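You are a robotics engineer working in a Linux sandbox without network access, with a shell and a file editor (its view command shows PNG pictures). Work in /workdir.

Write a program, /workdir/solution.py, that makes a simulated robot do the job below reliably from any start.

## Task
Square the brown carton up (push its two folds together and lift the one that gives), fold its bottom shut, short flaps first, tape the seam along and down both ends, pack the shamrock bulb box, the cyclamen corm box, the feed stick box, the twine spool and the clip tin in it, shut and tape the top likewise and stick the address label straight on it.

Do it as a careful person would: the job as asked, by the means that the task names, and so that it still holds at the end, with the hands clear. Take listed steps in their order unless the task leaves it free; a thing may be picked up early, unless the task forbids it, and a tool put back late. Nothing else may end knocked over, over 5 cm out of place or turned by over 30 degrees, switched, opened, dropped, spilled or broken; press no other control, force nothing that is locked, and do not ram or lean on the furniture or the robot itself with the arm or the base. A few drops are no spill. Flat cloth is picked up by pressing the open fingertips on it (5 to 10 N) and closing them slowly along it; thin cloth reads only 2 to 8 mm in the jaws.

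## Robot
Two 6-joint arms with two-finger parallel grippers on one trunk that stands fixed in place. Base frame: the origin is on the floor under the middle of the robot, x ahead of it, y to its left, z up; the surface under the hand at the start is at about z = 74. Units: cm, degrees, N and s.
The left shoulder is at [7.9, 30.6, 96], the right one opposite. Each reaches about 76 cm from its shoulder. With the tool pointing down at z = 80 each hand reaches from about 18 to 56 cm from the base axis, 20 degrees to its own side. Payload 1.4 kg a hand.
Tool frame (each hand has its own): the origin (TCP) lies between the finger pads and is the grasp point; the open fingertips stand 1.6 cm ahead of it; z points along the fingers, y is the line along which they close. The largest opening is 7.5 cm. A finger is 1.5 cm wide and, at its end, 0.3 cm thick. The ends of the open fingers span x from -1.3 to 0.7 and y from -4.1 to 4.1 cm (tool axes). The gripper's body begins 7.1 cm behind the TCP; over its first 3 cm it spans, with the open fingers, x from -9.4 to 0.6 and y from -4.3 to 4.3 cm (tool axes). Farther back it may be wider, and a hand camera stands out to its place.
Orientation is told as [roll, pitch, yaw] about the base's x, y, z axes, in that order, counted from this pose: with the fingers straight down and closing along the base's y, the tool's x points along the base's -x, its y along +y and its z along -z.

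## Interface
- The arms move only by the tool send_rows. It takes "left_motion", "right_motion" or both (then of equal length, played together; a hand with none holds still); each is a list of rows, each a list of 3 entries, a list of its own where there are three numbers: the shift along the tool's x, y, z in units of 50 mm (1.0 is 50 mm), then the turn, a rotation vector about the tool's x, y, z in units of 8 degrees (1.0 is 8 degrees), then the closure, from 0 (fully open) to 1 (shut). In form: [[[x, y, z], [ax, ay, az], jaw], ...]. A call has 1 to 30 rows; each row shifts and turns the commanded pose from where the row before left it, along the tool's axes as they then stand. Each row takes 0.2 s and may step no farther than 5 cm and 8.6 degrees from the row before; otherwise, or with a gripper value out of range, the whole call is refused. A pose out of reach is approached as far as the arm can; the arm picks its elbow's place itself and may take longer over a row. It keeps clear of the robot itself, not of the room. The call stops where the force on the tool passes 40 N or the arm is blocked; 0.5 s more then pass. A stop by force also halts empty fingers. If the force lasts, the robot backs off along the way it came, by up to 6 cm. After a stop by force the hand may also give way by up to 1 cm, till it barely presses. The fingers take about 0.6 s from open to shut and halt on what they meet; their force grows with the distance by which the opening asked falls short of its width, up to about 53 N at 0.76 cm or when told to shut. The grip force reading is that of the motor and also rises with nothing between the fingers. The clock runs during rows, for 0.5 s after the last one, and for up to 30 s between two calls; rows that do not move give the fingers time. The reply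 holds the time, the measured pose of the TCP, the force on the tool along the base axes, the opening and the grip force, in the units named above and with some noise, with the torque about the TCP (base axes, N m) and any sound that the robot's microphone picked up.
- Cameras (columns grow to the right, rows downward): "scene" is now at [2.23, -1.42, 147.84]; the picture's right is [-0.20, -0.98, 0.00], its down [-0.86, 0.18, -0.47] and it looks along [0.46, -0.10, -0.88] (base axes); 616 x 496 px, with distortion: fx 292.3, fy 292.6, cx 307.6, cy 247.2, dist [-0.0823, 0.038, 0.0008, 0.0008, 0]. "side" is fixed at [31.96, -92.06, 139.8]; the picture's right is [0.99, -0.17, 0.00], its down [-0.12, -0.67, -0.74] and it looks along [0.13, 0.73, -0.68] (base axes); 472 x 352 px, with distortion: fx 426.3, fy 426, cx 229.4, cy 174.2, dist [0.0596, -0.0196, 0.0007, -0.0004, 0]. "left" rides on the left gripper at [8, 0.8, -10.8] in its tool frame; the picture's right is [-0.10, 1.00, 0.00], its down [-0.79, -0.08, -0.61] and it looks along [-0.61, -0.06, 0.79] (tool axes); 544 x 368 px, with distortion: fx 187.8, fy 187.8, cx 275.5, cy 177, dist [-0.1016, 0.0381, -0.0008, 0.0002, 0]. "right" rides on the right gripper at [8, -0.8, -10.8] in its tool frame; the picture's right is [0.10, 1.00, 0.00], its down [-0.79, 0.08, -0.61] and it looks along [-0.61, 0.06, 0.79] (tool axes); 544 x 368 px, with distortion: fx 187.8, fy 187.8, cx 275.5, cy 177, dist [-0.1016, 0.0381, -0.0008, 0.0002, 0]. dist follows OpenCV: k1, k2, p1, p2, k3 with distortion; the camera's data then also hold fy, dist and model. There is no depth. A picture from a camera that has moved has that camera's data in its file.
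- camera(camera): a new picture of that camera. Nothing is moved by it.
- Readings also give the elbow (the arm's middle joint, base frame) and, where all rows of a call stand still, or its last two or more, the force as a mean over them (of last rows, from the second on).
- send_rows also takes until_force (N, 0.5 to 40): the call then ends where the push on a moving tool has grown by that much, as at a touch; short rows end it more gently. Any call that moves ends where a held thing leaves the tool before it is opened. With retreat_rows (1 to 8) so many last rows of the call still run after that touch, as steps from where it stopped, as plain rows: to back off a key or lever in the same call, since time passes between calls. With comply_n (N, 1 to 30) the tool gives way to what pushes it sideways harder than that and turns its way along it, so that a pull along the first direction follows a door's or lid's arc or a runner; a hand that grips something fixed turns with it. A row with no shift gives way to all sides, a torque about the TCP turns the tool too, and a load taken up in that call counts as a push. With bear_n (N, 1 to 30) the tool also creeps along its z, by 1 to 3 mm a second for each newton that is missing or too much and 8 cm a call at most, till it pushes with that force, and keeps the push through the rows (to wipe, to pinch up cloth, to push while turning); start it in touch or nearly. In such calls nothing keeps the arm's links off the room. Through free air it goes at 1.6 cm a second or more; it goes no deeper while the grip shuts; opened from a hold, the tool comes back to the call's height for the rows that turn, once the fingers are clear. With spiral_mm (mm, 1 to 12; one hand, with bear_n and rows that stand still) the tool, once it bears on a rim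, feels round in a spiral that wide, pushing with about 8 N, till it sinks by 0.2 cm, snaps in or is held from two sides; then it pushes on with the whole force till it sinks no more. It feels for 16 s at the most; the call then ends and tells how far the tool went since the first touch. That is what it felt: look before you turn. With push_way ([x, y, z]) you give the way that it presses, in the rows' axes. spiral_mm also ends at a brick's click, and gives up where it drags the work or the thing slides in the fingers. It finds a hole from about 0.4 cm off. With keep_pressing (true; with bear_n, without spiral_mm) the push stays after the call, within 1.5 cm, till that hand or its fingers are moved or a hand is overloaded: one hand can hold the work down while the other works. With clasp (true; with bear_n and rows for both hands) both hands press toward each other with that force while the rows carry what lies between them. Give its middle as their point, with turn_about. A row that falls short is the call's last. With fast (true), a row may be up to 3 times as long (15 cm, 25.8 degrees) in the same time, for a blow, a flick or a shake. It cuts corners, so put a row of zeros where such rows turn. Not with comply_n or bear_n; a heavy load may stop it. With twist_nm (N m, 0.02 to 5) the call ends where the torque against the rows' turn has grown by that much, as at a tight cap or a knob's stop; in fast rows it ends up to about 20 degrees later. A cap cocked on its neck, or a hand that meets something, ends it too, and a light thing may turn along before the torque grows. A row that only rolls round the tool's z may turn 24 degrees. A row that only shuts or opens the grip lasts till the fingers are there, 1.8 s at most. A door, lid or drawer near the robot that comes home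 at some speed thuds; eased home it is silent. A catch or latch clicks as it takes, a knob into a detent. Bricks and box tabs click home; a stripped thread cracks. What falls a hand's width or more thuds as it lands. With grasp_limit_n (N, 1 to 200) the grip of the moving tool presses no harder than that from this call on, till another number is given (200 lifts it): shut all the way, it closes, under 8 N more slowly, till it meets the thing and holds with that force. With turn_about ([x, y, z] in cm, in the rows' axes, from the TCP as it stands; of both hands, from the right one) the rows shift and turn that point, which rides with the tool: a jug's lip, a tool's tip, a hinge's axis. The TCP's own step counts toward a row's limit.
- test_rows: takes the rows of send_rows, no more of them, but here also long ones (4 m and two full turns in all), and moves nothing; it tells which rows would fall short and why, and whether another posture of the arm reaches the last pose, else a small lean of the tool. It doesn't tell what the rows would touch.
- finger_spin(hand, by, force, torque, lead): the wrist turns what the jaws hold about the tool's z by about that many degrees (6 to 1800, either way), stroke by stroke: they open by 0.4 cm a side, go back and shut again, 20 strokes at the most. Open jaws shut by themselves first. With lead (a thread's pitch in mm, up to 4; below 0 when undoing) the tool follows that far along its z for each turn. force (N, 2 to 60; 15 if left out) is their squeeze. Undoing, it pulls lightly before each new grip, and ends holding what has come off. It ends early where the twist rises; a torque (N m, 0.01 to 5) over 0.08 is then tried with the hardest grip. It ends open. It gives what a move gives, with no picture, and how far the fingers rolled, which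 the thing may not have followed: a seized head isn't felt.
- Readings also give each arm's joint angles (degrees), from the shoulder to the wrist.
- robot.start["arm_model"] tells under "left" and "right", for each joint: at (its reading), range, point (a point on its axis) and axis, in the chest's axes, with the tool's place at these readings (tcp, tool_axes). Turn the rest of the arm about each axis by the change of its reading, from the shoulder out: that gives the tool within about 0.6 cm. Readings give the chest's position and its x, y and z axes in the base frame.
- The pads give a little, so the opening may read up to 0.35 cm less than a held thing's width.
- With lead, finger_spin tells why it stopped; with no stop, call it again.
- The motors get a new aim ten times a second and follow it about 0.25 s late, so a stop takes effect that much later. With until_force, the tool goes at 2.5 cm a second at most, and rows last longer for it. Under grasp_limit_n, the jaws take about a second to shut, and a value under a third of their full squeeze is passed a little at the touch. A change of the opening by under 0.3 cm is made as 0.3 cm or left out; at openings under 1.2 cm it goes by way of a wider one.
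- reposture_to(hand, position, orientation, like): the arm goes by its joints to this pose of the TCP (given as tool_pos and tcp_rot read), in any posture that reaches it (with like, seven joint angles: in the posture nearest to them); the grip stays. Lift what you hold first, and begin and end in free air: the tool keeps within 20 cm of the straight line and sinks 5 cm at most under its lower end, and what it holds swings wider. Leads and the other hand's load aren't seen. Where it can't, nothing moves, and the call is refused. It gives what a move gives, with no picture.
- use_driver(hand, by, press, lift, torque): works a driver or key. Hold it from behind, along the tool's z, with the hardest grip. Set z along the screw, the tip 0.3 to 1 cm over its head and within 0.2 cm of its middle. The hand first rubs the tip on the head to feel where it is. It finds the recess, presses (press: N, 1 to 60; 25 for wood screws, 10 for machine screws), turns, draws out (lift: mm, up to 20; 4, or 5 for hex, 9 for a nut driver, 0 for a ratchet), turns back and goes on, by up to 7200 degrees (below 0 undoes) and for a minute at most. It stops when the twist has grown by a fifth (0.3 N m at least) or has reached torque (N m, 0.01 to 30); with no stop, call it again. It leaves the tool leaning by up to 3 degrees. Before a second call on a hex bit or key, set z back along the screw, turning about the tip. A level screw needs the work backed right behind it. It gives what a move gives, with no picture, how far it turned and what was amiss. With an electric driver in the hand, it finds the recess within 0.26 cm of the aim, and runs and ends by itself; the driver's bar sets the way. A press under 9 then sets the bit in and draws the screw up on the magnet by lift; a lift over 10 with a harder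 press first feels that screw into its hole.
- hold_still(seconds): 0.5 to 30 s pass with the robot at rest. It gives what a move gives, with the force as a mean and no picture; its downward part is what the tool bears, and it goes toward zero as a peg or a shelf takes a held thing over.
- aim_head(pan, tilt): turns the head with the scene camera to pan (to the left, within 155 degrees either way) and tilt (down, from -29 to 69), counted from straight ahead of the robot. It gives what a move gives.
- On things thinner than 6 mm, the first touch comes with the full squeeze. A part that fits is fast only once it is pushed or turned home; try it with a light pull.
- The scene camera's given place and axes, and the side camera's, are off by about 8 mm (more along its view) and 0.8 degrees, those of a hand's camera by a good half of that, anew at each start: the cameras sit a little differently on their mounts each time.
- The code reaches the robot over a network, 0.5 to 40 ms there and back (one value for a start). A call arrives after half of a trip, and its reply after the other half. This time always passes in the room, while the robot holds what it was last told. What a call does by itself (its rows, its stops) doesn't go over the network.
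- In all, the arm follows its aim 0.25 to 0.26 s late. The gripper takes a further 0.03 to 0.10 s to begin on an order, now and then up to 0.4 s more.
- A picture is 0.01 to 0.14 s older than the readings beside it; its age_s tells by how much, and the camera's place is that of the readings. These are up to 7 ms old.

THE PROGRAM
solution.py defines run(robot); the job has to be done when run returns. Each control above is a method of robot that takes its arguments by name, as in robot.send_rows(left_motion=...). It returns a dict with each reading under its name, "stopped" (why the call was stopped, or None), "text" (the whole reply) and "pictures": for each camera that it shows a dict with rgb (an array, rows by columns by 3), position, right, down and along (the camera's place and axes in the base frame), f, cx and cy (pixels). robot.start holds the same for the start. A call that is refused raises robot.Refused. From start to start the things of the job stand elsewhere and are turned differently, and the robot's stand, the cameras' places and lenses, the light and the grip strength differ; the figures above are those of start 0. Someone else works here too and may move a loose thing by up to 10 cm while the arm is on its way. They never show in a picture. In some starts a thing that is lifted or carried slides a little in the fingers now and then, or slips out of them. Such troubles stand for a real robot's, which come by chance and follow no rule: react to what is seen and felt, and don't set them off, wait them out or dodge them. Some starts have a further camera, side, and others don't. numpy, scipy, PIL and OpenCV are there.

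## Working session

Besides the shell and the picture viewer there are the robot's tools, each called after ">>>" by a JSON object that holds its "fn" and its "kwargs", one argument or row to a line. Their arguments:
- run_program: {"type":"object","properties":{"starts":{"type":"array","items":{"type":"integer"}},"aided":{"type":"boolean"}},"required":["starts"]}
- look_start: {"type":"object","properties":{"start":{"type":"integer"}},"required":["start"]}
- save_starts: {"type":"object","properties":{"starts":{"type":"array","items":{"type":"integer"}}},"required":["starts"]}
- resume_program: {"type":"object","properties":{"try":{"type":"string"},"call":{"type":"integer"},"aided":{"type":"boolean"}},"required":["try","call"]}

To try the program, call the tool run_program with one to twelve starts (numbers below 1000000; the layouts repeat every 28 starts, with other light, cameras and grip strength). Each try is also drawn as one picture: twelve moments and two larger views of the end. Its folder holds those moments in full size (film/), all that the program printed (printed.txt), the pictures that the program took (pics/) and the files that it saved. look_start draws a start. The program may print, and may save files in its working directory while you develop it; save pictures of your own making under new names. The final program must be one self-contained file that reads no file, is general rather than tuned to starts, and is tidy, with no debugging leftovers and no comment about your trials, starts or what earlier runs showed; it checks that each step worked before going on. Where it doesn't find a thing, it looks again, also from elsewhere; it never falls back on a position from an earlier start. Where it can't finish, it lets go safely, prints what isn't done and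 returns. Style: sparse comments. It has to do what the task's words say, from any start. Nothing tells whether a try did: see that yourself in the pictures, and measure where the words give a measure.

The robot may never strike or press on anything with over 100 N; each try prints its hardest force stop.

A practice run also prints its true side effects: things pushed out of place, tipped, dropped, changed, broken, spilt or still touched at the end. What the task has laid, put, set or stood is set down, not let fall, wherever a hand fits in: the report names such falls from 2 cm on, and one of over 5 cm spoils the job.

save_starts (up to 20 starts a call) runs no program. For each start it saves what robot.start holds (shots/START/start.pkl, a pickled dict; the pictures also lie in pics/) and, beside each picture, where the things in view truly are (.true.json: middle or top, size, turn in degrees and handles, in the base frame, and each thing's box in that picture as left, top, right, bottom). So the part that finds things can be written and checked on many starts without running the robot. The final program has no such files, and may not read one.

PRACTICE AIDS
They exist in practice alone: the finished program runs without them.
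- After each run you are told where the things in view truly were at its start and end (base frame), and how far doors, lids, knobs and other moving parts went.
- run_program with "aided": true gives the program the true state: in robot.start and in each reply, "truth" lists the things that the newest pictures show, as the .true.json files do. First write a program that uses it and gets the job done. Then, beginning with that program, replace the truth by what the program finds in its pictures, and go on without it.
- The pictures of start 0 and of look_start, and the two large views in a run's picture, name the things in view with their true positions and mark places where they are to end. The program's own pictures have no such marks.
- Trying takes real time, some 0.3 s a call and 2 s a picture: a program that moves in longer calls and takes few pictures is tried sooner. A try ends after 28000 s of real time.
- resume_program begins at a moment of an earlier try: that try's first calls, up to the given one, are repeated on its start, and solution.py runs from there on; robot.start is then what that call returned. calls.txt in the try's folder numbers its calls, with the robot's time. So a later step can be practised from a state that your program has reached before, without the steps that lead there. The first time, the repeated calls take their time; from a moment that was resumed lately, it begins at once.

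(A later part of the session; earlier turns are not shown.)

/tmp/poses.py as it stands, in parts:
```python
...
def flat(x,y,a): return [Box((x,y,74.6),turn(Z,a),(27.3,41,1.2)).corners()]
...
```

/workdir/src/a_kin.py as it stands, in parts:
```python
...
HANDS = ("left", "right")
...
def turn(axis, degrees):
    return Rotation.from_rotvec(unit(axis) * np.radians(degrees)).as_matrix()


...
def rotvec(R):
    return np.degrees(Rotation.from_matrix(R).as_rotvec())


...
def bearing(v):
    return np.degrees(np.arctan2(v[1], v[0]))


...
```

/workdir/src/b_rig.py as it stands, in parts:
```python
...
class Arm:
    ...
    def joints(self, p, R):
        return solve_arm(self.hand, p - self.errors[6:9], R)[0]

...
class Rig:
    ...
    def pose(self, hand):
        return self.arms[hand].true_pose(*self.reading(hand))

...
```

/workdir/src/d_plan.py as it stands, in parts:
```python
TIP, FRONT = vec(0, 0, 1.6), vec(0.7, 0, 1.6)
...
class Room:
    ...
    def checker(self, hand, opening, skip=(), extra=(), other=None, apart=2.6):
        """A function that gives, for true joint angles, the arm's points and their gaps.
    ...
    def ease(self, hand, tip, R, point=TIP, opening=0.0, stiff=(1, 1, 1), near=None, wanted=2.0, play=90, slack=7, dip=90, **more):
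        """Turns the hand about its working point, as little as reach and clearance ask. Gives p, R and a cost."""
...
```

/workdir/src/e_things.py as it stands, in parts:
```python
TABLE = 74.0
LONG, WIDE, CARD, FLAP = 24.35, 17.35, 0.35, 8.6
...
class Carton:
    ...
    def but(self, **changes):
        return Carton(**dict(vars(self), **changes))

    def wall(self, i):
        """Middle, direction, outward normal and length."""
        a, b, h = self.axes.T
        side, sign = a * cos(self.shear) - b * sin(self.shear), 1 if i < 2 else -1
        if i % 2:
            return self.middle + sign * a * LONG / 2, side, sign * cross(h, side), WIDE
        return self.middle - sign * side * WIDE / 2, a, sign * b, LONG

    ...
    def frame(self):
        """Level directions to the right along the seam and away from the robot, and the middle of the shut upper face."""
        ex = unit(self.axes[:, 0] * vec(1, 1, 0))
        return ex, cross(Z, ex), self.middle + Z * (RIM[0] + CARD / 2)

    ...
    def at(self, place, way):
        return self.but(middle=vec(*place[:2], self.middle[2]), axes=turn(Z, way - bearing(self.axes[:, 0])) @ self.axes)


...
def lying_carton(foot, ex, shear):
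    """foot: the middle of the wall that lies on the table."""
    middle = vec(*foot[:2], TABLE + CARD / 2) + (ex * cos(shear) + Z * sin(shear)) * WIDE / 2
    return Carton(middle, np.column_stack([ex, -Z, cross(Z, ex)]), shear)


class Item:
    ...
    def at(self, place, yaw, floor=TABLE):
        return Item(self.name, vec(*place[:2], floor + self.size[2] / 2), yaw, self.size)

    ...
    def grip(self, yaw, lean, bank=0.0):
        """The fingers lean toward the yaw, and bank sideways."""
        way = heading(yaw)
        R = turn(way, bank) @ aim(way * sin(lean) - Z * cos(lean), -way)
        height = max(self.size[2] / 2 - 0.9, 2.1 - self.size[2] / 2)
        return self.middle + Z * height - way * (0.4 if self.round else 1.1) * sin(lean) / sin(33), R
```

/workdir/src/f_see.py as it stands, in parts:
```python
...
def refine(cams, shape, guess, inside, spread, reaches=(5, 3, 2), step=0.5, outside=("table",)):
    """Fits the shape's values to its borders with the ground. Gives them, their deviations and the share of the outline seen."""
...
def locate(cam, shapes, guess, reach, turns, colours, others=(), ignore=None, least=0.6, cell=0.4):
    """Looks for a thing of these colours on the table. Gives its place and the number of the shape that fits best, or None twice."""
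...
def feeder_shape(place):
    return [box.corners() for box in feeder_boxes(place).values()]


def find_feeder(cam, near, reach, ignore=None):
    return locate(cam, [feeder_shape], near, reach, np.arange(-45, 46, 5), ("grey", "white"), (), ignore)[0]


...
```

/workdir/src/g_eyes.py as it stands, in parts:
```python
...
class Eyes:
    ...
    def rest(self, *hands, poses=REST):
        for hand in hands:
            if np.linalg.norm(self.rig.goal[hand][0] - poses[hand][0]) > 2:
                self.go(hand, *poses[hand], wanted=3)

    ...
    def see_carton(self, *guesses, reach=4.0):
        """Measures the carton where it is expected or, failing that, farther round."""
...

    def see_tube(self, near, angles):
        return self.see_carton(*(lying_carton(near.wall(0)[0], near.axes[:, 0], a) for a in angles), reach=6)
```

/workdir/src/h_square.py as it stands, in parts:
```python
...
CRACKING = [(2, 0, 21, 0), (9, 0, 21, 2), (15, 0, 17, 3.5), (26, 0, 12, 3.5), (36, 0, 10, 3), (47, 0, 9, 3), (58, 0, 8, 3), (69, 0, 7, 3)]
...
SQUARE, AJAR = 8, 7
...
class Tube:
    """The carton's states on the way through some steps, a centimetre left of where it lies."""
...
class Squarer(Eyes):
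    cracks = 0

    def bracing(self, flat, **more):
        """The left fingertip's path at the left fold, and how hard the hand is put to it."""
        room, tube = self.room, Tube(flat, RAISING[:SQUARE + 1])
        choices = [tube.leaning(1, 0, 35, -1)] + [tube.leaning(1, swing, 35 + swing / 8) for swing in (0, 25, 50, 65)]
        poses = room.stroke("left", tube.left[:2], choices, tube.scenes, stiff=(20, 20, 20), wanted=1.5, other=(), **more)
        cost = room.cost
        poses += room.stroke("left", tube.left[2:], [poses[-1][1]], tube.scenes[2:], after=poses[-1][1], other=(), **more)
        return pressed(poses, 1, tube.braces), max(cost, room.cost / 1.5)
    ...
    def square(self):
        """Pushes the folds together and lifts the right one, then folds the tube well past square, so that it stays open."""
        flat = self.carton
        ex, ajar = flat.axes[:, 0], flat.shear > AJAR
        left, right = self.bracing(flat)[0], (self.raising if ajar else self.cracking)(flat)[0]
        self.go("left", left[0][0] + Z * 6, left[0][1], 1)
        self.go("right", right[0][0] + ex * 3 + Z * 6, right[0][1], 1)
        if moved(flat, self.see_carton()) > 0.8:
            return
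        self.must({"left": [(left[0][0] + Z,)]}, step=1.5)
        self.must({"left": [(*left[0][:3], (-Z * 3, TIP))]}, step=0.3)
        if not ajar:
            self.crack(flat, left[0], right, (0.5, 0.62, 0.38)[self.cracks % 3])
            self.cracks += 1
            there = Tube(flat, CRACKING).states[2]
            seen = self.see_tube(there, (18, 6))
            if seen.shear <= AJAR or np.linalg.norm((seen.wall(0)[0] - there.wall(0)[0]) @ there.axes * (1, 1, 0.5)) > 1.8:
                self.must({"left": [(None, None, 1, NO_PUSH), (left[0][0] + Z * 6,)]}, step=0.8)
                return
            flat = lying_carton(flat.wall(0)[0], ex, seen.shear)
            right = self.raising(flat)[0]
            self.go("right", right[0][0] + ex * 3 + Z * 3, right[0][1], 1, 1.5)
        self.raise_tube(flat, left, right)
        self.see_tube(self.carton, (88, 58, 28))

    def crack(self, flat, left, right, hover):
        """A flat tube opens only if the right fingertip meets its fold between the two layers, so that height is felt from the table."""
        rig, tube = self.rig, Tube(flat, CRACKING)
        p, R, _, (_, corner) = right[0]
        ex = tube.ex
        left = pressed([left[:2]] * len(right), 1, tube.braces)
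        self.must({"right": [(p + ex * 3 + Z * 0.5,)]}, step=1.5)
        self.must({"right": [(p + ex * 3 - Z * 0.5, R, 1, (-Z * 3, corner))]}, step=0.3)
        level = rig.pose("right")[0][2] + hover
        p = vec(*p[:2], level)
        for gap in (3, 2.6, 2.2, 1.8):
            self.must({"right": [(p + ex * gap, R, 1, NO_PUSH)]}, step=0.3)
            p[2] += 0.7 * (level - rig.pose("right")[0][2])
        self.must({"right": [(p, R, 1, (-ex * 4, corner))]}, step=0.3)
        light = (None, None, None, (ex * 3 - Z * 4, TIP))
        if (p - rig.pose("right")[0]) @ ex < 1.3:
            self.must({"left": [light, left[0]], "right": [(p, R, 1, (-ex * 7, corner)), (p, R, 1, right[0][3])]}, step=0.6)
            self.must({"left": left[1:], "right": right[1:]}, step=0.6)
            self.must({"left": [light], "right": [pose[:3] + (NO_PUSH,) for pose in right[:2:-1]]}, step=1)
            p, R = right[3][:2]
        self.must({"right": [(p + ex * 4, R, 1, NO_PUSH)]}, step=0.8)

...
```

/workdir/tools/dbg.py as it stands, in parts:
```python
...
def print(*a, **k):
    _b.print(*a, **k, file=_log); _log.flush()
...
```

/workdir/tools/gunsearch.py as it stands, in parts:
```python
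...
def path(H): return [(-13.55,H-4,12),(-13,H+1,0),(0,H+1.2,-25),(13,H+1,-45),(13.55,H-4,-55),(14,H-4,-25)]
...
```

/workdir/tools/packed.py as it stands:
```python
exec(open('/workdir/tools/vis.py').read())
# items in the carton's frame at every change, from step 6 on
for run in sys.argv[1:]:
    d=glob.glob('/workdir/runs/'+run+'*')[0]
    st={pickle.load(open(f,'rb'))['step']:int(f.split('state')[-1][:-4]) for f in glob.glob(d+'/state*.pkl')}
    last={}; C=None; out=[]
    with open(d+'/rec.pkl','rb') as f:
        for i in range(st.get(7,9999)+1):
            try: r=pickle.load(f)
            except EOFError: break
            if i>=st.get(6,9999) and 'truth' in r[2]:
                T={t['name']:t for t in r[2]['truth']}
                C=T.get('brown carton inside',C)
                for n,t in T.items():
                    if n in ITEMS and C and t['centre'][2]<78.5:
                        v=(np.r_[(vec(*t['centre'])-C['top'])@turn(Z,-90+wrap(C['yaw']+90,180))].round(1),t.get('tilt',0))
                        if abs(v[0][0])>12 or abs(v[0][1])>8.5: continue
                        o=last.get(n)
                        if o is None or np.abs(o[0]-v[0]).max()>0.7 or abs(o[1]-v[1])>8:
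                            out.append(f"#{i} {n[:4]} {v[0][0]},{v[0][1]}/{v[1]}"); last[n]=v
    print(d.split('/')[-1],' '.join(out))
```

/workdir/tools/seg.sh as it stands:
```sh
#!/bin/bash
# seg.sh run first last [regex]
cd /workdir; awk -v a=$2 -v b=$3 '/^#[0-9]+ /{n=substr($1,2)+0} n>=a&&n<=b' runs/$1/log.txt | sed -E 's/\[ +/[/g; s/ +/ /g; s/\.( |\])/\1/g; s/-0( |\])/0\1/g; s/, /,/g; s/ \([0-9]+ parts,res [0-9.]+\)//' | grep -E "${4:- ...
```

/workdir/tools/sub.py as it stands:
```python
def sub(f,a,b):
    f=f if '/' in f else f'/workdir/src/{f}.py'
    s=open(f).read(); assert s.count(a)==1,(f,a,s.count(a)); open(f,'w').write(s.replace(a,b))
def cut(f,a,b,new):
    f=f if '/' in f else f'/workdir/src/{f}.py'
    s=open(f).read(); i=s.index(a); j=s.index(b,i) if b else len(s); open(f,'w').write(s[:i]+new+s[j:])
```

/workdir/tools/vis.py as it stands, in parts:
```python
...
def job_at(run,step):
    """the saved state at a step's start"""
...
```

```bash
cd /workdir && python3 - <<'E'
import sys; sys.path.insert(0,'tools')
from sub import *
sub('f_see','''    return locate(cam, [feeder_shape], near, reach, np.arange(-45, 46, 5), ("grey", "white"), (), ignore)[0]
''','''    place = locate(cam, [feeder_shape], near, reach, np.arange(-45, 46, 5), ("grey", "white"), (), ignore)[0]
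    if place is None:
        return None
    label, _, seen = refine([cam], lambda p: feeder_shape(p)[1:], place, ("white",), (1.5, 1.5, 8), (5, 3, 2), 0.3, ("grey", "table"))
    return label if seen > 0.6 else place
''')
sub('g_eyes','''    def see_tube(self, near, angles):
        return self.see_carton(*(lying_carton(near.wall(0)[0], near.axes[:, 0], a) for a in angles), reach=6)''','''    def see_tube(self, near, angles, least=10):
        """A tube that looks less open than that is taken as flat."""
        seen = self.see_carton(*(lying_carton(near.wall(0)[0], near.axes[:, 0], a) for a in angles), reach=6)
        return seen if seen.shear > least else self.see_carton(lying_carton(seen.wall(0)[0], seen.axes[:, 0], 2))''')
sub('h_square','''    cracks = 0
''','''    cracks, hover = 0, 0.5
''')
sub('h_square','''            self.crack(flat, left[0], right, (0.5, 0.62, 0.38)[self.cracks % 3])
            self.cracks += 1
            there = Tube(flat, CRACKING).states[2]
            seen = self.see_tube(there, (18, 6))
''','''            self.crack(flat, left[0], right)
            there = Tube(flat, CRACKING).states[2]
            seen = self.see_tube(there, (18, 6), AJAR)
''')
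sub('h_square','''(left[0][0] + Z * 6,)]}, step=0.8)
                return
''','''(left[0][0] + Z * 6,)]}, step=0.8)
                self.rest(*HANDS)
                self.see_tube(seen, (18, 6), AJAR)
                return
''')
sub('h_square','def crack(self, flat, left, right, hover):','def crack(self, flat, left, right):')
sub('h_square','level = rig.pose("right")[0][2] + hover','level = rig.pose("right")[0][2] + self.hover')
sub('h_square','''        light = (None, None, None, (ex * 3 - Z * 4, TIP))
''','''        self.cracks += 1
        self.hover = np.clip(0.6 + level - rig.pose("right")[0][2], 0.33, 0.6) + self.room.rng.uniform(-0.06, 0.06)
        light = (None, None, None, (ex * 3 - Z * 4, TIP))
''')
E
grep -n "hover" src/*.py | cut -c1-140; cat src/k_pack.py src/j_tape.py
```

```text
src/g_eyes.py:111:        """From where the hand hovers; a thing that was just found from elsewhere is not sought a second time."""
src/h_square.py:54:    cracks, hover = 0, 0.5
src/h_square.py:167:        level = rig.pose("right")[0][2] + self.hover
src/h_square.py:174:        self.hover = np.clip(0.6 + level - rig.pose("right")[0][2], 0.33, 0.6) + self.room.rng.uniform(-0.06, 0.06)


# Along the seam, across it, the end toward which the fingers lean, their leans, their bank, and the colours of what may lie there.
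SLOTS = [(6.4, 4.4, 1, (31, 35, 27), 18, "green pink"), (-6.5, 4.4, -1, (31, 35, 27), 18, "blue"), (6.5, -2.2, 1, (31, 35, 27), -2, "green pink"),
         (-6.5, -1.9, -1, (34, 37), -2, "tan yellow"), (-0.9, -1.5, -1, (0, 5), 1, "tan yellow")]
LEANS = (0, 15, 30, 40, 50)


def slots_for(item, free):
    return [slot for slot in free if ITEMS[item.name][0] in slot[5]]


class Packer(Taper):
    def fit(self, hand, item):
        """A function that tells how well the hand fits at the item: positive where it reaches and is clear."""
        arm = self.rig.arms[hand]
        gaps = self.room.checker(hand, min(7.5, item.size[1] + 2.2), ("table", "item " + item.name), self.carton.panels(), ())
        overhead = self.room.boxes["feeder label"].distance(item.rim()).min()

        def merit(yaw, lean, bank=0.0):
            p, R = item.grip(yaw, lean, bank)
            spare = min(arm.reach(p + Z * up, R) for up in (0, 5)) - 8
            return spare if spare < 0 else min(spare / 5, 2.5, gaps(arm.joints(p, R))[1].min() - 0.4, 3 * overhead - 1)
        return merit

    def pick(self, hand, item, yaw, lean, bank=0.0):
        """Gives False where the item has gone elsewhere or stays behind."""
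        rig, room, name = self.rig, self.room, item.name
        p, R = item.grip(yaw, lean, bank)
        skew = 0 if item.round else abs(wrap(yaw - item.yaw, 180))
        jaw = jaw_for(item.size[1] + 2.2 + skew / 10)
        self.go(hand, p + Z * 7, R, jaw, 2)
        self.look_again(hand, name, partial(self.see_item, name), item.middle)
        seen = self.items[name]
        turned = 0 if item.round else wrap(seen.yaw - item.yaw, 180)
        p, R = seen.grip(yaw + turned, lean, bank)
        if np.linalg.norm(rig.goal[hand][0] - p - Z * 7) > 2 or abs(turned) > 12:
            return False
        self.must({hand: [(p + Z * 4.5, R), (p,)]}, step=1.2)
        self.must({hand: [(p, R, 1)]}, grasp_limit_n=SOFT_GRIP)
        if not -0.8 < rig.opening(hand) - item.size[1] < 0.9 + skew / 12 + abs(bank) / 15:
            self.must({hand: [(p, R, jaw), (p + Z * 7,)]}, step=2)
            self.tumbled.add(name)
            return False
        room.forget("item " + name)
        self.take_up(hand, name, (seen.box().corners() - p) @ R, partial(self.set_down, hand, seen, p, R))
        self.must({hand: [(p + Z * 5,)]}, step=1.5)
        return True

    def release(self, hand, item):
        self.unload(hand)
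        self.note(item)
        self.must({hand: [(None, None, jaw_for(self.rig.opening(hand) + 1.2))]})

    def set_down(self, hand, item, p, R):
        self.go(hand, p + Z * 5, R, wanted=2)
        self.must({hand: [(p - Z * 0.3,), ()]}, step=0.8)
        self.release(hand, item)
        self.must({hand: [(p + Z * 7,)]}, step=2)

    def best_packing(self, item, slots):
        """Merit, slot, and the right hand's yaw and lean at the item."""
        merit = self.fit("right", item)
        options = [(merit(yaw, lean) - 0.3 * rank, slot, yaw, lean) for slot in slots for rank, lean in enumerate(slot[3]) for yaw in item.yaws()]
        return max(options, key=lambda option: option[0])

    def stow(self, item, slot, lean):
        """Lowers the held item along the carton's middle, then aslant to its place."""
        rig, carton = self.rig, self.carton
        ex, ey, _ = carton.frame()
        placed = item.at(carton.middle + ex * slot[0] + ey * slot[1], bearing(ex * slot[2]), TABLE + 2 * CARD)
        p, R = placed.grip(placed.yaw, lean)
        foot = R.T @ (placed.middle - p - Z * placed.size[2] / 2)
        ground = p + R @ foot + Z * abs(sin(slot[4])) * item.size[1] / 2
        # A finger may brush the near wall, but the wrist has to pass the far flap.
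        panels = carton.but(middle=carton.middle - ey * 0.4).panels()
        p, R, _ = self.room.ease("right", ground, turn(ex, slot[4]) @ R, foot, item.size[1] + 1, (2, 4, 6), wanted=1.0, skip=("table", "item"), extra=panels, other=())
        inward = -ey * ((p - carton.middle) @ ey) * 0.85
        tips = [p + inward * min(up / 12, 1) + Z * up for up in (21.5, 17, 12, 7)]
        poses = self.room.stroke("right", tips, [R], [panels] * 4, point=np.zeros(3), opening=item.size[1], wanted=1.5, other=())
        self.go("right", *poses[0], wanted=2)
        poses.append((p + inward * 0.2 + Z * 3.5, R))
        if rig.follow({"right": poses[1:]}, step=1.5):
            rig.follow({"right": [(p - Z * 0.3,), ()]}, step=0.7)
        height = rig.pose("right")[0][2]
        if height < p[2] + 4.3 and not self.slipped("right"):
            self.packed[item.name] = slot
            self.release("right", placed)
        self.must({"right": [pose for pose in poses[:0:-1] if pose[0][2] > height] + poses[:1]}, step=2)
        if item.name not in self.packed:
            raise Failed(f"the {item.name} did not go in")

    def best_take(self, item, hands=HANDS, leans=LEANS):
        """Merit, hand, yaw, lean and bank."""
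        best = (-np.inf,)
        twists = [(0, 0)] if item.round else list(product((0, 10, -10, 20, -20), (0, 12, -12)))
        for hand in hands:
            merit = self.fit(hand, item)
            for lean, (skew, bank), yaw in product(leans, twists, item.yaws()):
                loss = abs(skew) / 16 + abs(bank) / 12 + lean / 100 + 0.3 * (hand == "right")
                if 2.5 - loss > best[0]:
                    best = max(best, (merit(yaw + skew, lean, bank) - loss, hand, yaw + skew, lean, bank))
        return best

    def neighbours(self, item):
        return [box for key, box in self.room.boxes.items() if key not in ("table", "item " + item.name)] + self.carton.panels()

    def free_place(self, item, take, zones, slots, space):
        """Outside the zones and, if it can be, where the right hand packs the item from."""
        _, hand, _, lean, bank = take
        others = self.neighbours(item)

        def gap(points):
            return min([box.distance(points).min() + 2.1 - space for box in others] + [zone.distance(points).min() for zone in zones])

        spots = [vec(x, y, TABLE + 2) for x in np.arange(self.table[0] + 3, 70, space + 0.4) for y in np.arange(self.table[1] - 3, -18, -space - 0.4)]
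        best = (-np.inf, None)
        for spot in sorted((s for s in spots if gap(s) > 4.2), key=lambda s: np.linalg.norm(s - shoulder("right"))):
            far = np.linalg.norm(spot - shoulder("right")) / 25
            if best[0] > 2.4 - far:
                break
            for there in (item.at(spot, to) for to in range(-180, 180, 20)):
                clear = gap(there.rim())
                if clear > 2.1 and self.room.boxes["table"].distance(there.rim() * (1, 1, 0) + Z * (TABLE - 4)).max() < -0.3:
                    merit = min(self.fit(hand, there)(there.yaw, lean, bank), 1.5, clear / 2.5)
                    if merit > -0.3 and merit + 1 - far > best[0]:
                        merit += np.clip(self.best_packing(there, slots[:1])[0], 0, 1) - far
                        best = max(best, (merit, there), key=lambda option: option[0])
        return best[1]

    def relay(self, item, zones, slots):
        takes = sorted((self.best_take(item, [hand], [lean]) for hand in HANDS for lean in LEANS), reverse=True)
        for space, take in product((2.1, 1), [take for take in takes if take[0] >= min(takes[0][0], 0.2)]):
            there = self.free_place(item, take, zones, slots, space)
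            if there:
                break
        else:
            raise Failed(f"no place was found to set the {item.name}")
        _, hand, yaw, lean, bank = take
        self.rest(HANDS[hand == "left"])
        if self.pick(hand, item, yaw, lean, bank):
            self.set_down(hand, there, *there.grip(there.yaw, lean, bank))
        self.rest("right")

    def drag(self, item):
        """Shifts an item that cannot be gripped to a better place, with a fingertip behind it or on it. Gives False if there is no way."""
        others = self.neighbours(item)
        now = np.array([box.distance(item.rim()).min() for box in others])
        for far, way in product((5, 8, 12, 16), map(heading, sorted(range(-180, 180, 20), key=lambda a: -abs(a)))):
            ends = item, item.at(item.middle + way * far, item.yaw)
            swept = np.vstack([item.rim() + way * s for s in np.arange(1, far + 0.5)])
            if self.room.boxes["table"].distance(swept * (1, 1, 0) + Z * (TABLE - 4)).max() > -1.5:
                continue
            if any(box.distance(swept).min() < min(gap, 1.5) for box, gap in zip(others, now)) or self.best_take(ends[1])[0] < 1:
                continue
            back, half = ((item.middle - item.rim()) @ way).max() + 1.3, item.size[2] / 2
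            styles = ((Z * half - way, (15, 30), 8, 1), (Z * (1.2 - half) - way * back, (20, 35, 55), 90, 0))
            for (offset, leans, play, press), hand in product(styles, HANDS):
                out = heading(bearing(item.middle - shoulder(hand)))
                choices = [R for lean in leans for R in spun(out * sin(lean) - Z * cos(lean), -Z, (0, 90, -90))]
                start, end = self.room.stroke(hand, [at.middle + offset for at in ends], choices, [self.carton.panels() + [at.box()] for at in ends],
                                              stiff=(0.6, 0.6, 0.3), wanted=1.5, play=play, skip=("item " + item.name,), other=())
                if self.room.cost < 3:
                    self.rest(HANDS[hand == "left"])
                    self.go(hand, start[0] + Z * 5, start[1], 1, 1.5)
                    down, pull = (-Z * 5 * press, TIP), ((way * 2 - Z * 5) * press, TIP)
                    self.must({hand: [start, (*start, 1, down), (*start, 1, pull), end, (*end, 1, NO_PUSH), (end[0] + Z * 5,)]}, step=0.7)
                    self.note(ends[1])
                    self.tumbled.add(item.name)
                    self.rest(hand)
                    self.seek(item.name, partial(self.see_item, item.name), ends[1].middle, far + 3)
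                    return True
        return False

    def shift_one(self, names, zones, free):
        """Moves the easiest of these items; where none can be had, one that lies next to them."""
        takes = sorted(((min(self.best_take(self.items[name])[0], 1) - self.items[name].middle[0] / 500, name) for name in names), reverse=True)
        merit, name = takes[0]
        if merit < 0.2:
            if any(self.drag(self.items[name]) for _, name in takes):
                return
            beside = [i for i in self.items.values() if i.name not in self.packed and np.linalg.norm(i.middle - self.items[name].middle) < 16]
            zones = zones + [Box(self.items[name].middle, np.eye(3), (16, 16, 16))]
            name = max(beside, key=lambda i: self.best_take(i)[0]).name
        item = self.items[name]
        self.relay(item, zones, slots_for(item, free))

    def in_the_way(self, zones, margin):
        return [name for name, item in self.items.items() if name not in self.packed and any(z.distance(item.rim()).min() < margin for z in zones)]

    def clear(self, zones, margin=1.7):
        """Gives True if anything had to be moved."""
        for count in range(12):
            blocking = self.in_the_way(zones, margin)
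            if not blocking:
                return count > 0
            self.shift_one(blocking, zones, SLOTS)
        raise Failed("the work place could not be cleared")

    def pack_item(self, name):
        for _ in range(8):
            if name in self.packed:
                return
            item, free = self.items[name], [slot for slot in SLOTS if slot not in self.packed.values()]
            merit, slot, yaw, lean = self.best_packing(item, slots_for(item, free))
            if merit < 0.3:
                self.shift_one([name], [], free)
                continue
            self.rest("left")
            if self.pick("right", item, yaw, lean):
                self.stow(item, slot, lean)
                self.see_carton()
        raise Failed(f"the {name} is not packed")

    def pack(self):
        for name in ITEMS:
            self.pack_item(name)
        self.room.forget("item")


GUN_WEIGHT = 4.2
GUN_POINTS = np.array([(3.9 + 5.25 * cos(a), 1 + 5.25 * sin(a), z) for z in (-2.9, 2.9) for a in range(0, 360, 30)]
                      + [p for z in (-2.9, 2.9) for p in ((15.3, -5, z), (14.15, -6.2, z), (13.2, -2.4, z), (-15.3, -1.65, z / 2))])
WORK_GRIP = (vec(-6.4, -1.65, -0.3), turn(Y, -15) @ rpy(0, 0, 180))
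GRIPS = [(vec(-6.4, -1.65, z), rpy(0, -lean, 0)) for z, lean in ((0.1, 45), (-0.1, 30), (-0.3, 15))] + [WORK_GRIP]


def gripping(gun, grip):
    return gun[0] + gun[1] @ grip[0], gun[1] @ grip[1]


def swung(place, angle):
    """The lying gun's place after a turn about the point where it is gripped."""
    at = WORK_GRIP[0]
    return place + vec(*(turn(Z, place[2]) @ (at - turn(Z, angle) @ at))[:2], angle)


def gun_at(roller, way, tilt):
    """The gun upright on its roller, rolling along a level way; a negative tilt leans the handle ahead."""
    axes = aim(cross(Z, way), way * sin(tilt) - Z * cos(tilt))
    return roller - axes @ ROLLER, axes


class Taper(Folder):
    aside = 0.0

    def take_gun(self, grip, skew=0):
        """Fingers that meet the handle askew turn it. Gives False where the gun has gone elsewhere."""
        rig, before = self.rig, self.gun
        p, R = gripping(lying_gun(swung(before, skew)), grip)
        self.go("right", p + Z * 8 - R[:, 2] * 2, R, 0 if skew else 0.25)
        self.look_again("right", "tape gun", self.see_gun, before)
        p, R = gripping(lying_gun(swung(self.gun, skew)), grip)
        if np.linalg.norm(rig.goal["right"][0] - p - Z * 8 + R[:, 2] * 2) > 2.5 or abs(wrap(self.gun[2] - before[2])) > 15:
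            return False
        self.must({"right": [(p + Z * 5 - R[:, 2], R), (p,)]}, step=1.5)
        self.must({"right": [(p, R, 1)]}, grasp_limit_n=FULL_GRIP)
        if not 1.6 < rig.opening("right") < 3:
            raise Failed("the tape gun was not gripped")
        self.room.forget("gun")
        self.take_up("right", "tape gun", (GUN_POINTS - grip[0]) @ grip[1], partial(self.lay_gun, swung(self.gun, skew)))
        self.grip, self.home = grip, self.gun if self.home is None else self.home
        rig.arms["right"].weight = (-Z * GUN_WEIGHT, (vec(1, -0.5, 0) - grip[0]) @ grip[1])
        self.must({"right": [(p,), (p + Z * 5,)]}, step=1)
        return True

    def lay_gun(self, place):
        rig = self.rig
        p, R = gripping(lying_gun(place), self.grip)
        self.go("right", p + Z * 4, R)
        self.must({"right": [(p,)]}, step=1)
        self.unload("right")
        self.gun = place
        self.room.boxes.update(gun_boxes(place))
        self.must({"right": [(p,), ()]})
        self.must({"right": [(p, R, 0.25)]})
        self.must({"right": [(p + Z * 8 - R[:, 2] * 2,)]}, step=2)
        self.see_gun(rig.look("right"), place, 4)

    def grip_merit(self, grip, place):
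        """Positive where the right hand is clear at the gun and not too stretched to lift it."""
        arm, gaps = self.rig.arms["right"], self.room.checker("right", 5.6, ("table", "gun"), self.carton.panels(), ())
        p, R = gripping(lying_gun(place), grip)
        joints = [arm.joints(p + Z * up, R) for up in (0, 7)]
        return min(2, (joints[0][2] - 45) / 5, *((arm.reach(p + Z * up, R) - 5) / 5 for up in (0, 7)), *(gaps(q)[1].min() for q in joints))

    def gun_lies_at(self, place, far=2.2, angle=8):
        return np.linalg.norm((self.gun - place)[:2]) < far and abs(wrap(self.gun[2] - place[2])) < angle

    def move_gun(self, *places, **within):
        """To the first of these places that can be reached well, by way of the parking place where no grip serves both ends."""
        for _ in range(5):
            if self.gun_lies_at(places[0], **within):
                return
            options, stopover = [], [] if self.gun_lies_at(self.parking) else [self.parking]
            for rank, grip in enumerate(GRIPS):
                takes = [(min(self.grip_merit(grip, swung(self.gun, skew)), 1.2 - abs(skew) / 40), skew) for skew in (0, -20, 20, -35, 35)]
                for number, to in enumerate((*places, *stopover)):
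                    loss = 0.1 * rank + (0.17 * number if number < len(places) else 1.5)
                    options.append((min(max(takes)[0], self.grip_merit(grip, to)) - loss, grip, max(takes)[1], to))
            _, grip, skew, to = max(options, key=lambda option: option[0])
            self.rest("left")
            if self.take_gun(grip, skew):
                self.lay_gun(to)
        raise Failed("the tape gun did not come to its place")

    def parking_place(self, zones):
        """A place beside the work where the right hand can take the gun both ways."""
        arm, table, options = self.rig.arms["right"], self.room.boxes["table"], []
        for x, y, yaw in product(range(33, 52, 2), range(-68, -40, 2), range(-130, -99, 6)):
            place = vec(*(vec(x, y, 0) - turn(Z, yaw) @ WORK_GRIP[0])[:2], yaw)
            middle, axes = gun = lying_gun(place)
            points = GUN_POINTS @ axes.T + middle
            clear = min(zone.distance(points).min() for zone in zones)
            inside = -max(table.distance(vec(*(middle + axes @ vec(*foot, 0))[:2], TABLE - 4)) for foot in ((3.9, 4), (3.9, -2), (8, 0)))
            if clear > 4 and inside > 1:
                poses = [gripping(gun, grip) for grip in (GRIPS[0], WORK_GRIP)]
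                spare = min(arm.reach(p + Z * up, R) for p, R in poses for up in (0, 7))
                stretch = max(np.hypot(*(vec(x, y, 0) - shoulder("right"))[:2]) - 50, 0)
                options.append((min(spare, 16) + min(clear, 14) + 2 * min(inside, 4) - stretch, *place))
        if not options:
            raise Failed("no place was found to lay the tape gun")
        return np.array(max(options)[1:])

    def gun_path(self, steps):
        """steps: the roller's place along the seam and above it, the gun's tilt, and the push along the seam and up."""
        ex, ey, top = self.carton.frame()
        point = (ROLLER - self.grip[0]) @ self.grip[1]
        return [(*gripping(gun_at(top + ex * s + ey * self.aside + Z * z, -ex, tilt), self.grip), 1, (ex * along + Z * up, point))
                for s, z, tilt, along, up in steps]

    def held_gun(self, pose=None):
        p, R = pose or self.rig.pose("right")
        axes = R @ self.grip[1].T
        return p - axes @ self.grip[0], axes

    def roller(self):
        """Its place along the seam and above it."""
        (middle, axes), (ex, _, top) = self.held_gun(), self.carton.frame()
        at = middle + axes @ ROLLER - top
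        return at @ ex, at[2]

    def line_up(self):
        """Holds the gun where the head sees its roller, and sets its way over the seam."""
        self.aside = 0.0
        for s, z in ((19.5, -1), (17.5, 1), (21, 2)):
            self.go("right", *self.gun_path([(s, z, 12, 0, 0)])[0][:2], wanted=2)
            roller = find_roller(self.rig.look("scene"), *self.held_gun())
            if roller is not None:
                middle, axes = self.held_gun(self.rig.goal["right"][:2])
                self.aside = np.clip((middle + axes @ ROLLER - roller) @ self.carton.frame()[1], -3, 3)
                return

    def hold_aside(self, gun_path):
        """Pins the carton by its far flap, clear of the gun's way."""
        ex, ey, top = self.carton.frame()
        tip = top - ex * 8.5 + ey * 6.5
        choices = [R for a in (-30, -50) for R in spun(turn(Z, a) @ ex * sin(52) - Z * cos(52), -Z, (-55, 0, 55))]
        p, R = self.room.stroke("left", [tip], choices, [self.carton.panels()], stiff=(0.6, 0.6, 0.3), wanted=3, other=gun_path)[0]
        self.approach("left", (p, R, 1), Z * 4, 2)
        self.must({"left": [(p,), (p, R, 1, (-Z * 6, TIP))]}, step=0.8)
        if abs(self.rig.pose("left")[0][2] - p[2]) > 1.5:
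            raise Failed("the flaps did not stay shut")
        self.must({"left": [(p, R, 1, (ex - ey * 1.5 - Z * PIN, TIP))]}, step=0.8)

    def roll(self, steps, brace=None):
        """Gives what was heard: a rip for each inch of tape, and a snap where it parts. brace: the left hand's push along the seam and across it."""
        paths = {"right": self.gun_path(steps)}
        if brace is not None:
            ex, ey, _ = self.carton.frame()
            paths["left"] = [(None, None, None, (ex * brace[0] + ey * brace[1] - Z * PIN, TIP))]
        self.rig.heard = ""
        self.must(paths, step=0.6, spin=3)
        return self.rig.heard

    def unpin(self):
        self.must({"left": [(None, None, None, NO_PUSH), (self.rig.goal["left"][0] + Z * 4 - self.carton.frame()[0] * 1.5,)]}, step=1)

    def tape_up(self):
        """Up the right wall and over its edge."""
        self.roll([(17, -5, 12, 0, 0)])
        for push in (6, 8, 10):
            self.roll([(13.6, -5, 12, 0, 0)], (3.5, 0))
            if "rip" in self.roll([(13.5, -5, 12, -push, 0), (13.5, -1.5, 12, -push, 2)], (push + 1.5, 0)):
                break
            self.roll([(15, -1.5, 12, 0, 0), (15, -5, 12, 0, 0)], (3.5, 0))
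        else:
            raise Failed("the tape did not take on the wall")
        self.roll([(13.5, 0, 12, -3, 2)], (5.5, 0))
        for height in (2.7, 3.8, 5):
            self.roll([(13.5, height, 10, 0, 1), (10, height, 6, 0, 0)], (3.5, 0))
            if self.roller()[0] < 12:
                return

    def tape_along(self):
        """Gives whether the tape ran unbroken."""
        heard = self.roll([(10, 1.3, 6, 0, 0), (10, 1.3, 6, 0, -6), (2, 1.3, 0, -1, -6)])
        if "rip" not in heard or self.roller()[0] > 5:
            raise Failed("the tape did not take on the seam")
        self.tacked.add(self.carton.stance)
        self.unpin()
        along = [(-6, 1.3, -15, 0, -6), (-10.5, 1.3, -35, 0, -6), (-12.2, 1.3, -45, 0, -4)]
        self.hold_aside(self.gun_path(along[:2] + [(-14.8, 0.5, -54, 0, 0), (-13.5, -6.2, -55, 6, -1)]))
        heard += self.roll(along)
        return heard.count("rip") > 7 and "snap" not in heard

    def tape_down(self):
        """Down the left wall, where tipping the gun cuts the tape. Gives whether it took there."""
        for more in (0, 1.2, 2.4):
            self.roll([(-13.5 - more, 1.6, -50, -1, 0), (-14.8 - more, 0.5, -54, -1, 0), (-14.8 - more, -1.8, -55, 0, 0)])
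            if self.roller()[1] < 0:
                break
        heard = self.roll([(-13.5, -1.8, -55, 0, 0)])
        heard += self.roll([(-13.5, -1.8, -55, 6, 0), (-13.5, -6.2, -55, 6, -1)], (-2, -1.5))
        heard += self.roll([(-13.5, -6.2, -42, 5, 0), (-14, -6.2, -28, 4, 0)], (-1.5, -1.5))
        heard += self.roll([(-14.2, -6.2, -28, 0, 0), (-18, -5, -28, 0, 0), (-19, 4, -28, 0, 0)], (1, -1.5))
        self.unpin()
        return "rip" in heard and "snap" in heard

    def tape(self):
        self.line_up()
        self.tape_up()
        if not all((self.tape_along(), self.tape_down())):
            raise Failed("the tape does not run all the way")
        self.taped.add(self.carton.stance)
```

```bash
cd /workdir && python3 tools/packed.py 118_start29 118_start31 118_start34 118_start39 118_start44 118_start53 118_start54 118_start56 118_start69 2>&1 | cut -c1-220; echo; echo label openings; grep -h "take_label<label\|lay_label" runs/1[01]?_*/log.txt | sed 's/.* o//' | sort | uniq -c | head -8; echo empty; grep -h "crack<square" runs/11?_*/log.txt | sed 's/.* o//' | sort | uniq -c | head
```

```text
118_start29 #289 sham 5.9,2.9/23 #290 sham 5.9,3.3/0 #302 cycl 5.6,-2.6/1 #303 cycl 5.6,-2.6/0 #356 feed -6.3,3.6/19 #357 feed -6.3,3.8/0 #394 twin -0.9,-2.0/1 #419 clip -5.9,-2.3/3
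118_start31 #291 sham 5.2,3.1/19 #292 sham 5.4,3.5/0 #315 cycl 5.8,-2.3/1 #335 feed -6.5,3.9/20 #336 feed -6.5,4.5/0 #360 twin -1.3,-1.4/2 #361 twin -1.4,-1.4/0 #384 clip -6.3,-1.5/1
118_start34 #310 sham 5.7,3.4/20 #311 sham 5.7,3.7/0 #321 cycl 5.6,-2.3/4 #333 feed -5.7,3.4/19 #334 feed -5.8,3.9/0 #345 twin -6.0,-1.9/3 #370 clip -0.7,-1.6/2
118_start39 #318 sham 5.7,3.2/19 #319 sham 5.7,3.5/0 #342 cycl 5.4,-2.0/3 #343 cycl 5.5,-2.0/0 #367 feed -6.7,3.5/18 #368 feed -6.6,3.8/0 #379 twin -6.6,-2.2/2 #404 clip -1.0,-1.8/1
118_start44 #303 sham 5.7,3.3/20 #304 sham 5.8,3.7/0 #327 cycl 5.9,-2.4/2 #351 feed -6.5,3.4/18 #352 feed -6.5,3.6/0 #364 twin -5.9,-2.2/3 #388 clip -1.2,-1.7/55
118_start53 #327 sham 5.6,2.9/23 #328 sham 5.5,3.3/11 #329 sham 5.5,3.4/0 #358 cycl 5.9,-2.4/1 #381 feed -6.0,3.2/18 #382 feed -6.0,3.8/0 #405 twin -5.2,-2.1/2 #416 clip -0.3,-1.7/51
118_start54 #278 sham 5.4,3.2/20 #279 sham 5.5,3.5/0 #302 cycl 6.1,-2.4/2 #341 feed -6.3,3.5/18 #342 feed -6.3,3.7/0 #365 twin -6.7,-2.1/1 #391 clip -0.9,-1.9/4
118_start56 #368 sham 5.5,3.0/20 #369 sham 5.6,3.4/0 #379 cycl 5.7,-2.4/4 #380 cycl 5.9,-2.5/0 #412 feed -6.2,3.2/18 #413 feed -6.1,3.7/0 #423 twin -5.1,-2.0/2 #447 clip -0.4,-1.6/55
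118_start69 #308 sham 5.9,3.5/19 #309 sham 5.9,3.8/0 #348 cycl 6.2,-2.2/1 #360 feed -6.7,3.6/18 #361 feed -6.8,4.0/0 #372 twin -6.7,-2.0/2 #397 clip -1.1,-1.6/4

label openings
     12 0.0
     10 0.01
     98 0.02
     95 0.03
     40 0.04
      1 0.31
      2 0.32
      1 0.47
empty
    629 0.0
```

```bash
cd /workdir && grep -n "def ease" -A22 src/d_plan.py; cat > /tmp/slot.py <<'E'
exec(open('/workdir/tools/vis.py').read())
for run in ('118_start56','118_start53','118_start44','118_start69'):
    J,rs=job_at(run,6); c=J.carton; ex,ey,_=c.frame(); out=[]
    for name,slot,leans in (('twine spool',(-6.5,-1.9,-1,0,-2),(34,37)),('twine spool',(-7.5,-1.9,-1,0,-2),(34,37,40)),('cyclamen corm box',(6.5,-2.2,1,0,-2),(31,)),('cyclamen corm box',(7.2,-2.2,1,0,-2),(31,35))):
      for lean in leans:
        item=J.items[name]
        placed = item.at(c.middle + ex * slot[0] + ey * slot[1], bearing(ex * slot[2]), TABLE + 2 * CARD)
        p, R = placed.grip(placed.yaw, lean); R0=R
        foot = R.T @ (placed.middle - p - Z * placed.size[2] / 2)
        ground = p + R @ foot
        panels = c.but(middle=c.middle - ey * 0.4).panels()
        p, R, cost = J.room.ease("right", ground, turn(ex, slot[4]) @ R, foot, item.size[1] + 1, (2, 4, 6), wanted=1.0, skip=("table", "item"), extra=panels, other=())
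        g=J.room.checker("right",item.size[1]+1,("table","item"),panels,())(J.rig.arms['right'].joints(p,R))[1].min()
        out.append(f"{name[:2]}{slot[0]}/{lean}: {(p+R@foot-c.middle)@ex:.1f} turn{np.linalg.norm(rotvec(R@R0.T)):.0f} c{cost:.1f} g{g:.1f}")
    print(run,c.middle.round(0),' | '.join(out))
E
python3 /tmp/slot.py; W=200 tools/seg.sh 118_start56 413 424 | cut -c1-150
```

```text
49:    def ease(self, hand, tip, R, point=TIP, opening=0.0, stiff=(1, 1, 1), near=None, wanted=2.0, play=90, slack=7, dip=90, **more):
50-        """Turns the hand about its working point, as little as reach and clearance ask. Gives p, R and a cost."""
51-        gaps, arm = self.checker(hand, opening, **more), self.rig.arms[hand]
52-        ends = point + np.outer([-0.5, 0.5], Y) * opening
53-
54-        def faults(v):
55-            axes = R @ from_rotvec(v)
56-            p = tip - axes @ point
57-            q, spare = solve_arm(hand, p - arm.errors[6:9], axes)[:2]
58-            points, d = gaps(q)
59-            away = cdist(points, ends @ axes.T + p).min(1)
60-            short = np.maximum(np.minimum(wanted, 0.3 * (away - 2.5)) - d, 0) * (away > 1.5)
61-            asked = q - arm.errors[:6]
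62-            limits = np.maximum(np.r_[LOWEST + slack - asked, asked - HIGHEST + slack, 8 - spare, -57 * (axes[2, 2] + sin(dip))], 0)
63-            smooth = 0 * v if near is None else rotvec(near.T @ axes) * 0.06
64-            return np.r_[v * stiff * 0.05, max(np.hypot(*v[:2]) - play, 0) * 0.5, smooth, limits * 0.5, 2.5 * short.max(), 0.5 * np.linalg.norm(short)]
65-
66-        first = np.zeros(3) if near is None else rotvec(R.T @ near) * (np.array(stiff) < 5)
67-        fit = least_squares(lambda u: faults(u - 1000), first + 1000, diff_step=3e-4, x_scale=10, max_nfev=15, ftol=3e-3)
68-        R = R @ from_rotvec(fit.x - 1000)
69-        return tip - R @ point, R, fit.cost
70-
71-    def stroke(self, hand, tips, choices, scenes=None, others=None, after=None, **more):
118_start56 [ 41. -17.  79.] tw-6.5/34: -6.5 turn2 c0.0 g1.0 | tw-6.5/37: -6.5 turn1 c0.0 g1.0 | tw-7.5/34: -7.5 turn4 c0.4 g0.8 | tw-7.5/37: -7.5 turn2 c0.1 g1.0 | tw-7.5/40: -7.5 turn1 c0.0 g1.0 | cy6.5/31: 6.5 turn2 c0.0 g1.0 | cy7.2/31: 7.2 turn3 c0.1 g0.9 | cy7.2/35: 7.2 turn2 c0.0 g1.0
118_start53 [ 41. -17.  79.] tw-6.5/34: -6.5 turn2 c0.0 g1.0 | tw-6.5/37: -6.5 turn1 c0.0 g1.0 | tw-7.5/34: -7.5 turn4 c0.4 g0.8 | tw-7.5/37: -7.5 turn2 c0.1 g1.0 | tw-7.5/40: -7.5 turn1 c0.0 g1.0 | cy6.5/31: 6.5 turn2 c0.2 g0.9 | cy7.2/31: 7.2 turn4 c0.5 g0.8 | cy7.2/35: 7.2 turn3 c0.4 g0.8
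118_start44 [ 41. -27.  79.] tw-6.5/34: -6.5 turn1 c0.0 g1.0 | tw-6.5/37: -6.5 turn1 c0.0 g1.0 | tw-7.5/34: -7.5 turn4 c0.4 g0.9 | tw-7.5/37: -7.5 turn2 c0.1 g0.9 | tw-7.5/40: -7.5 turn1 c0.0 g1.0 | cy6.5/31: 6.5 turn2 c0.0 g1.0 | cy7.2/31: 7.2 turn3 c0.1 g1.0 | cy7.2/35: 7.2 turn1 c0.0 g1.0
118_start69 [ 41. -25.  79.] tw-6.5/34: -6.5 turn1 c0.0 g1.0 | tw-6.5/37: -6.5 turn1 c0.0 g1.0 | tw-7.5/34: -7.5 turn4 c0.4 g0.9 | tw-7.5/37: -7.5 turn2 c0.1 g0.9 | tw-7.5/40: -7.5 turn1 c0.0 g1.0 | cy6.5/31: 6.5 turn1 c0.0 g1.0 | cy7.2/31: 7.2 turn2 c0.1 g0.9 | cy7.2/35: 7.2 turn1 c0.0 g1.0
#413 1012s release<stow | r p[44.3 -10.7 77.5] e[0.2 0.1 0.5] a1 F[-2 -1 4] o5.35
#414 1016s stow<pack_item | r p[41 -11.2 98.3] e[0 0 -0.4] a1 F[-1 1 -1] o5.35
#415 SEE pack_item<pack carton [41.2 -16.6 79.3] way -81.4 shear 90 fits 0.84/0.00
 carton [41.8 -17 79.2] moved[0.6 -0.5 -0.1] turned[0 0 0] shear 90 flaps [[90,90,90,90],[1,0,0,0]]
#416 1022s go<pick | r p[31.9 17 83.9] e[-0.1 -0.1 0 ] a0 F[-1 -3 0] o7.04
#417 SEE twine spool by right: [31.8 18.6 75.9] y-2 TRUE [32.2,16.8,75.9] y-48.0 t0
#418 1024s pick<pack_item | r p[32 18.4 77.3] e[0.4 0.1 0.4] a0 F[2 4 0] o7.04
#419 1026s pick<pack_item | r p[31.8 18.5 77.1] e[0.2 0.2 0.2] a0 F[0 -1 0] o4.62
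#420 1027s pick<pack_item | r p[31.5 18.1 81.2] e[-0.1 -0.1 -0.7] a1 F[0 0 -1] o4.62
#421 1033s go<stow | r p[40.1 -10.6 98.9] e[0.1 0.1 -0.2] a0 F[2 2 0] o4.62
#422 1037s stow<pack_item | r p[38.9 -11 81.4] e[0.1 -0.1 0.2] a1 F[-2 -1 2] o4.62
#423 1038s stow<pack_item | r p[38.7 -10.9 77.5] e[0.2 0.1 0.1] a1 F[-1 0 0] o4.62
#424 1040s release<stow | r p[38.7 -10.9 77.5] e[0.2 0.1 0.1] a1 F[-1 0 0] o5.83
```

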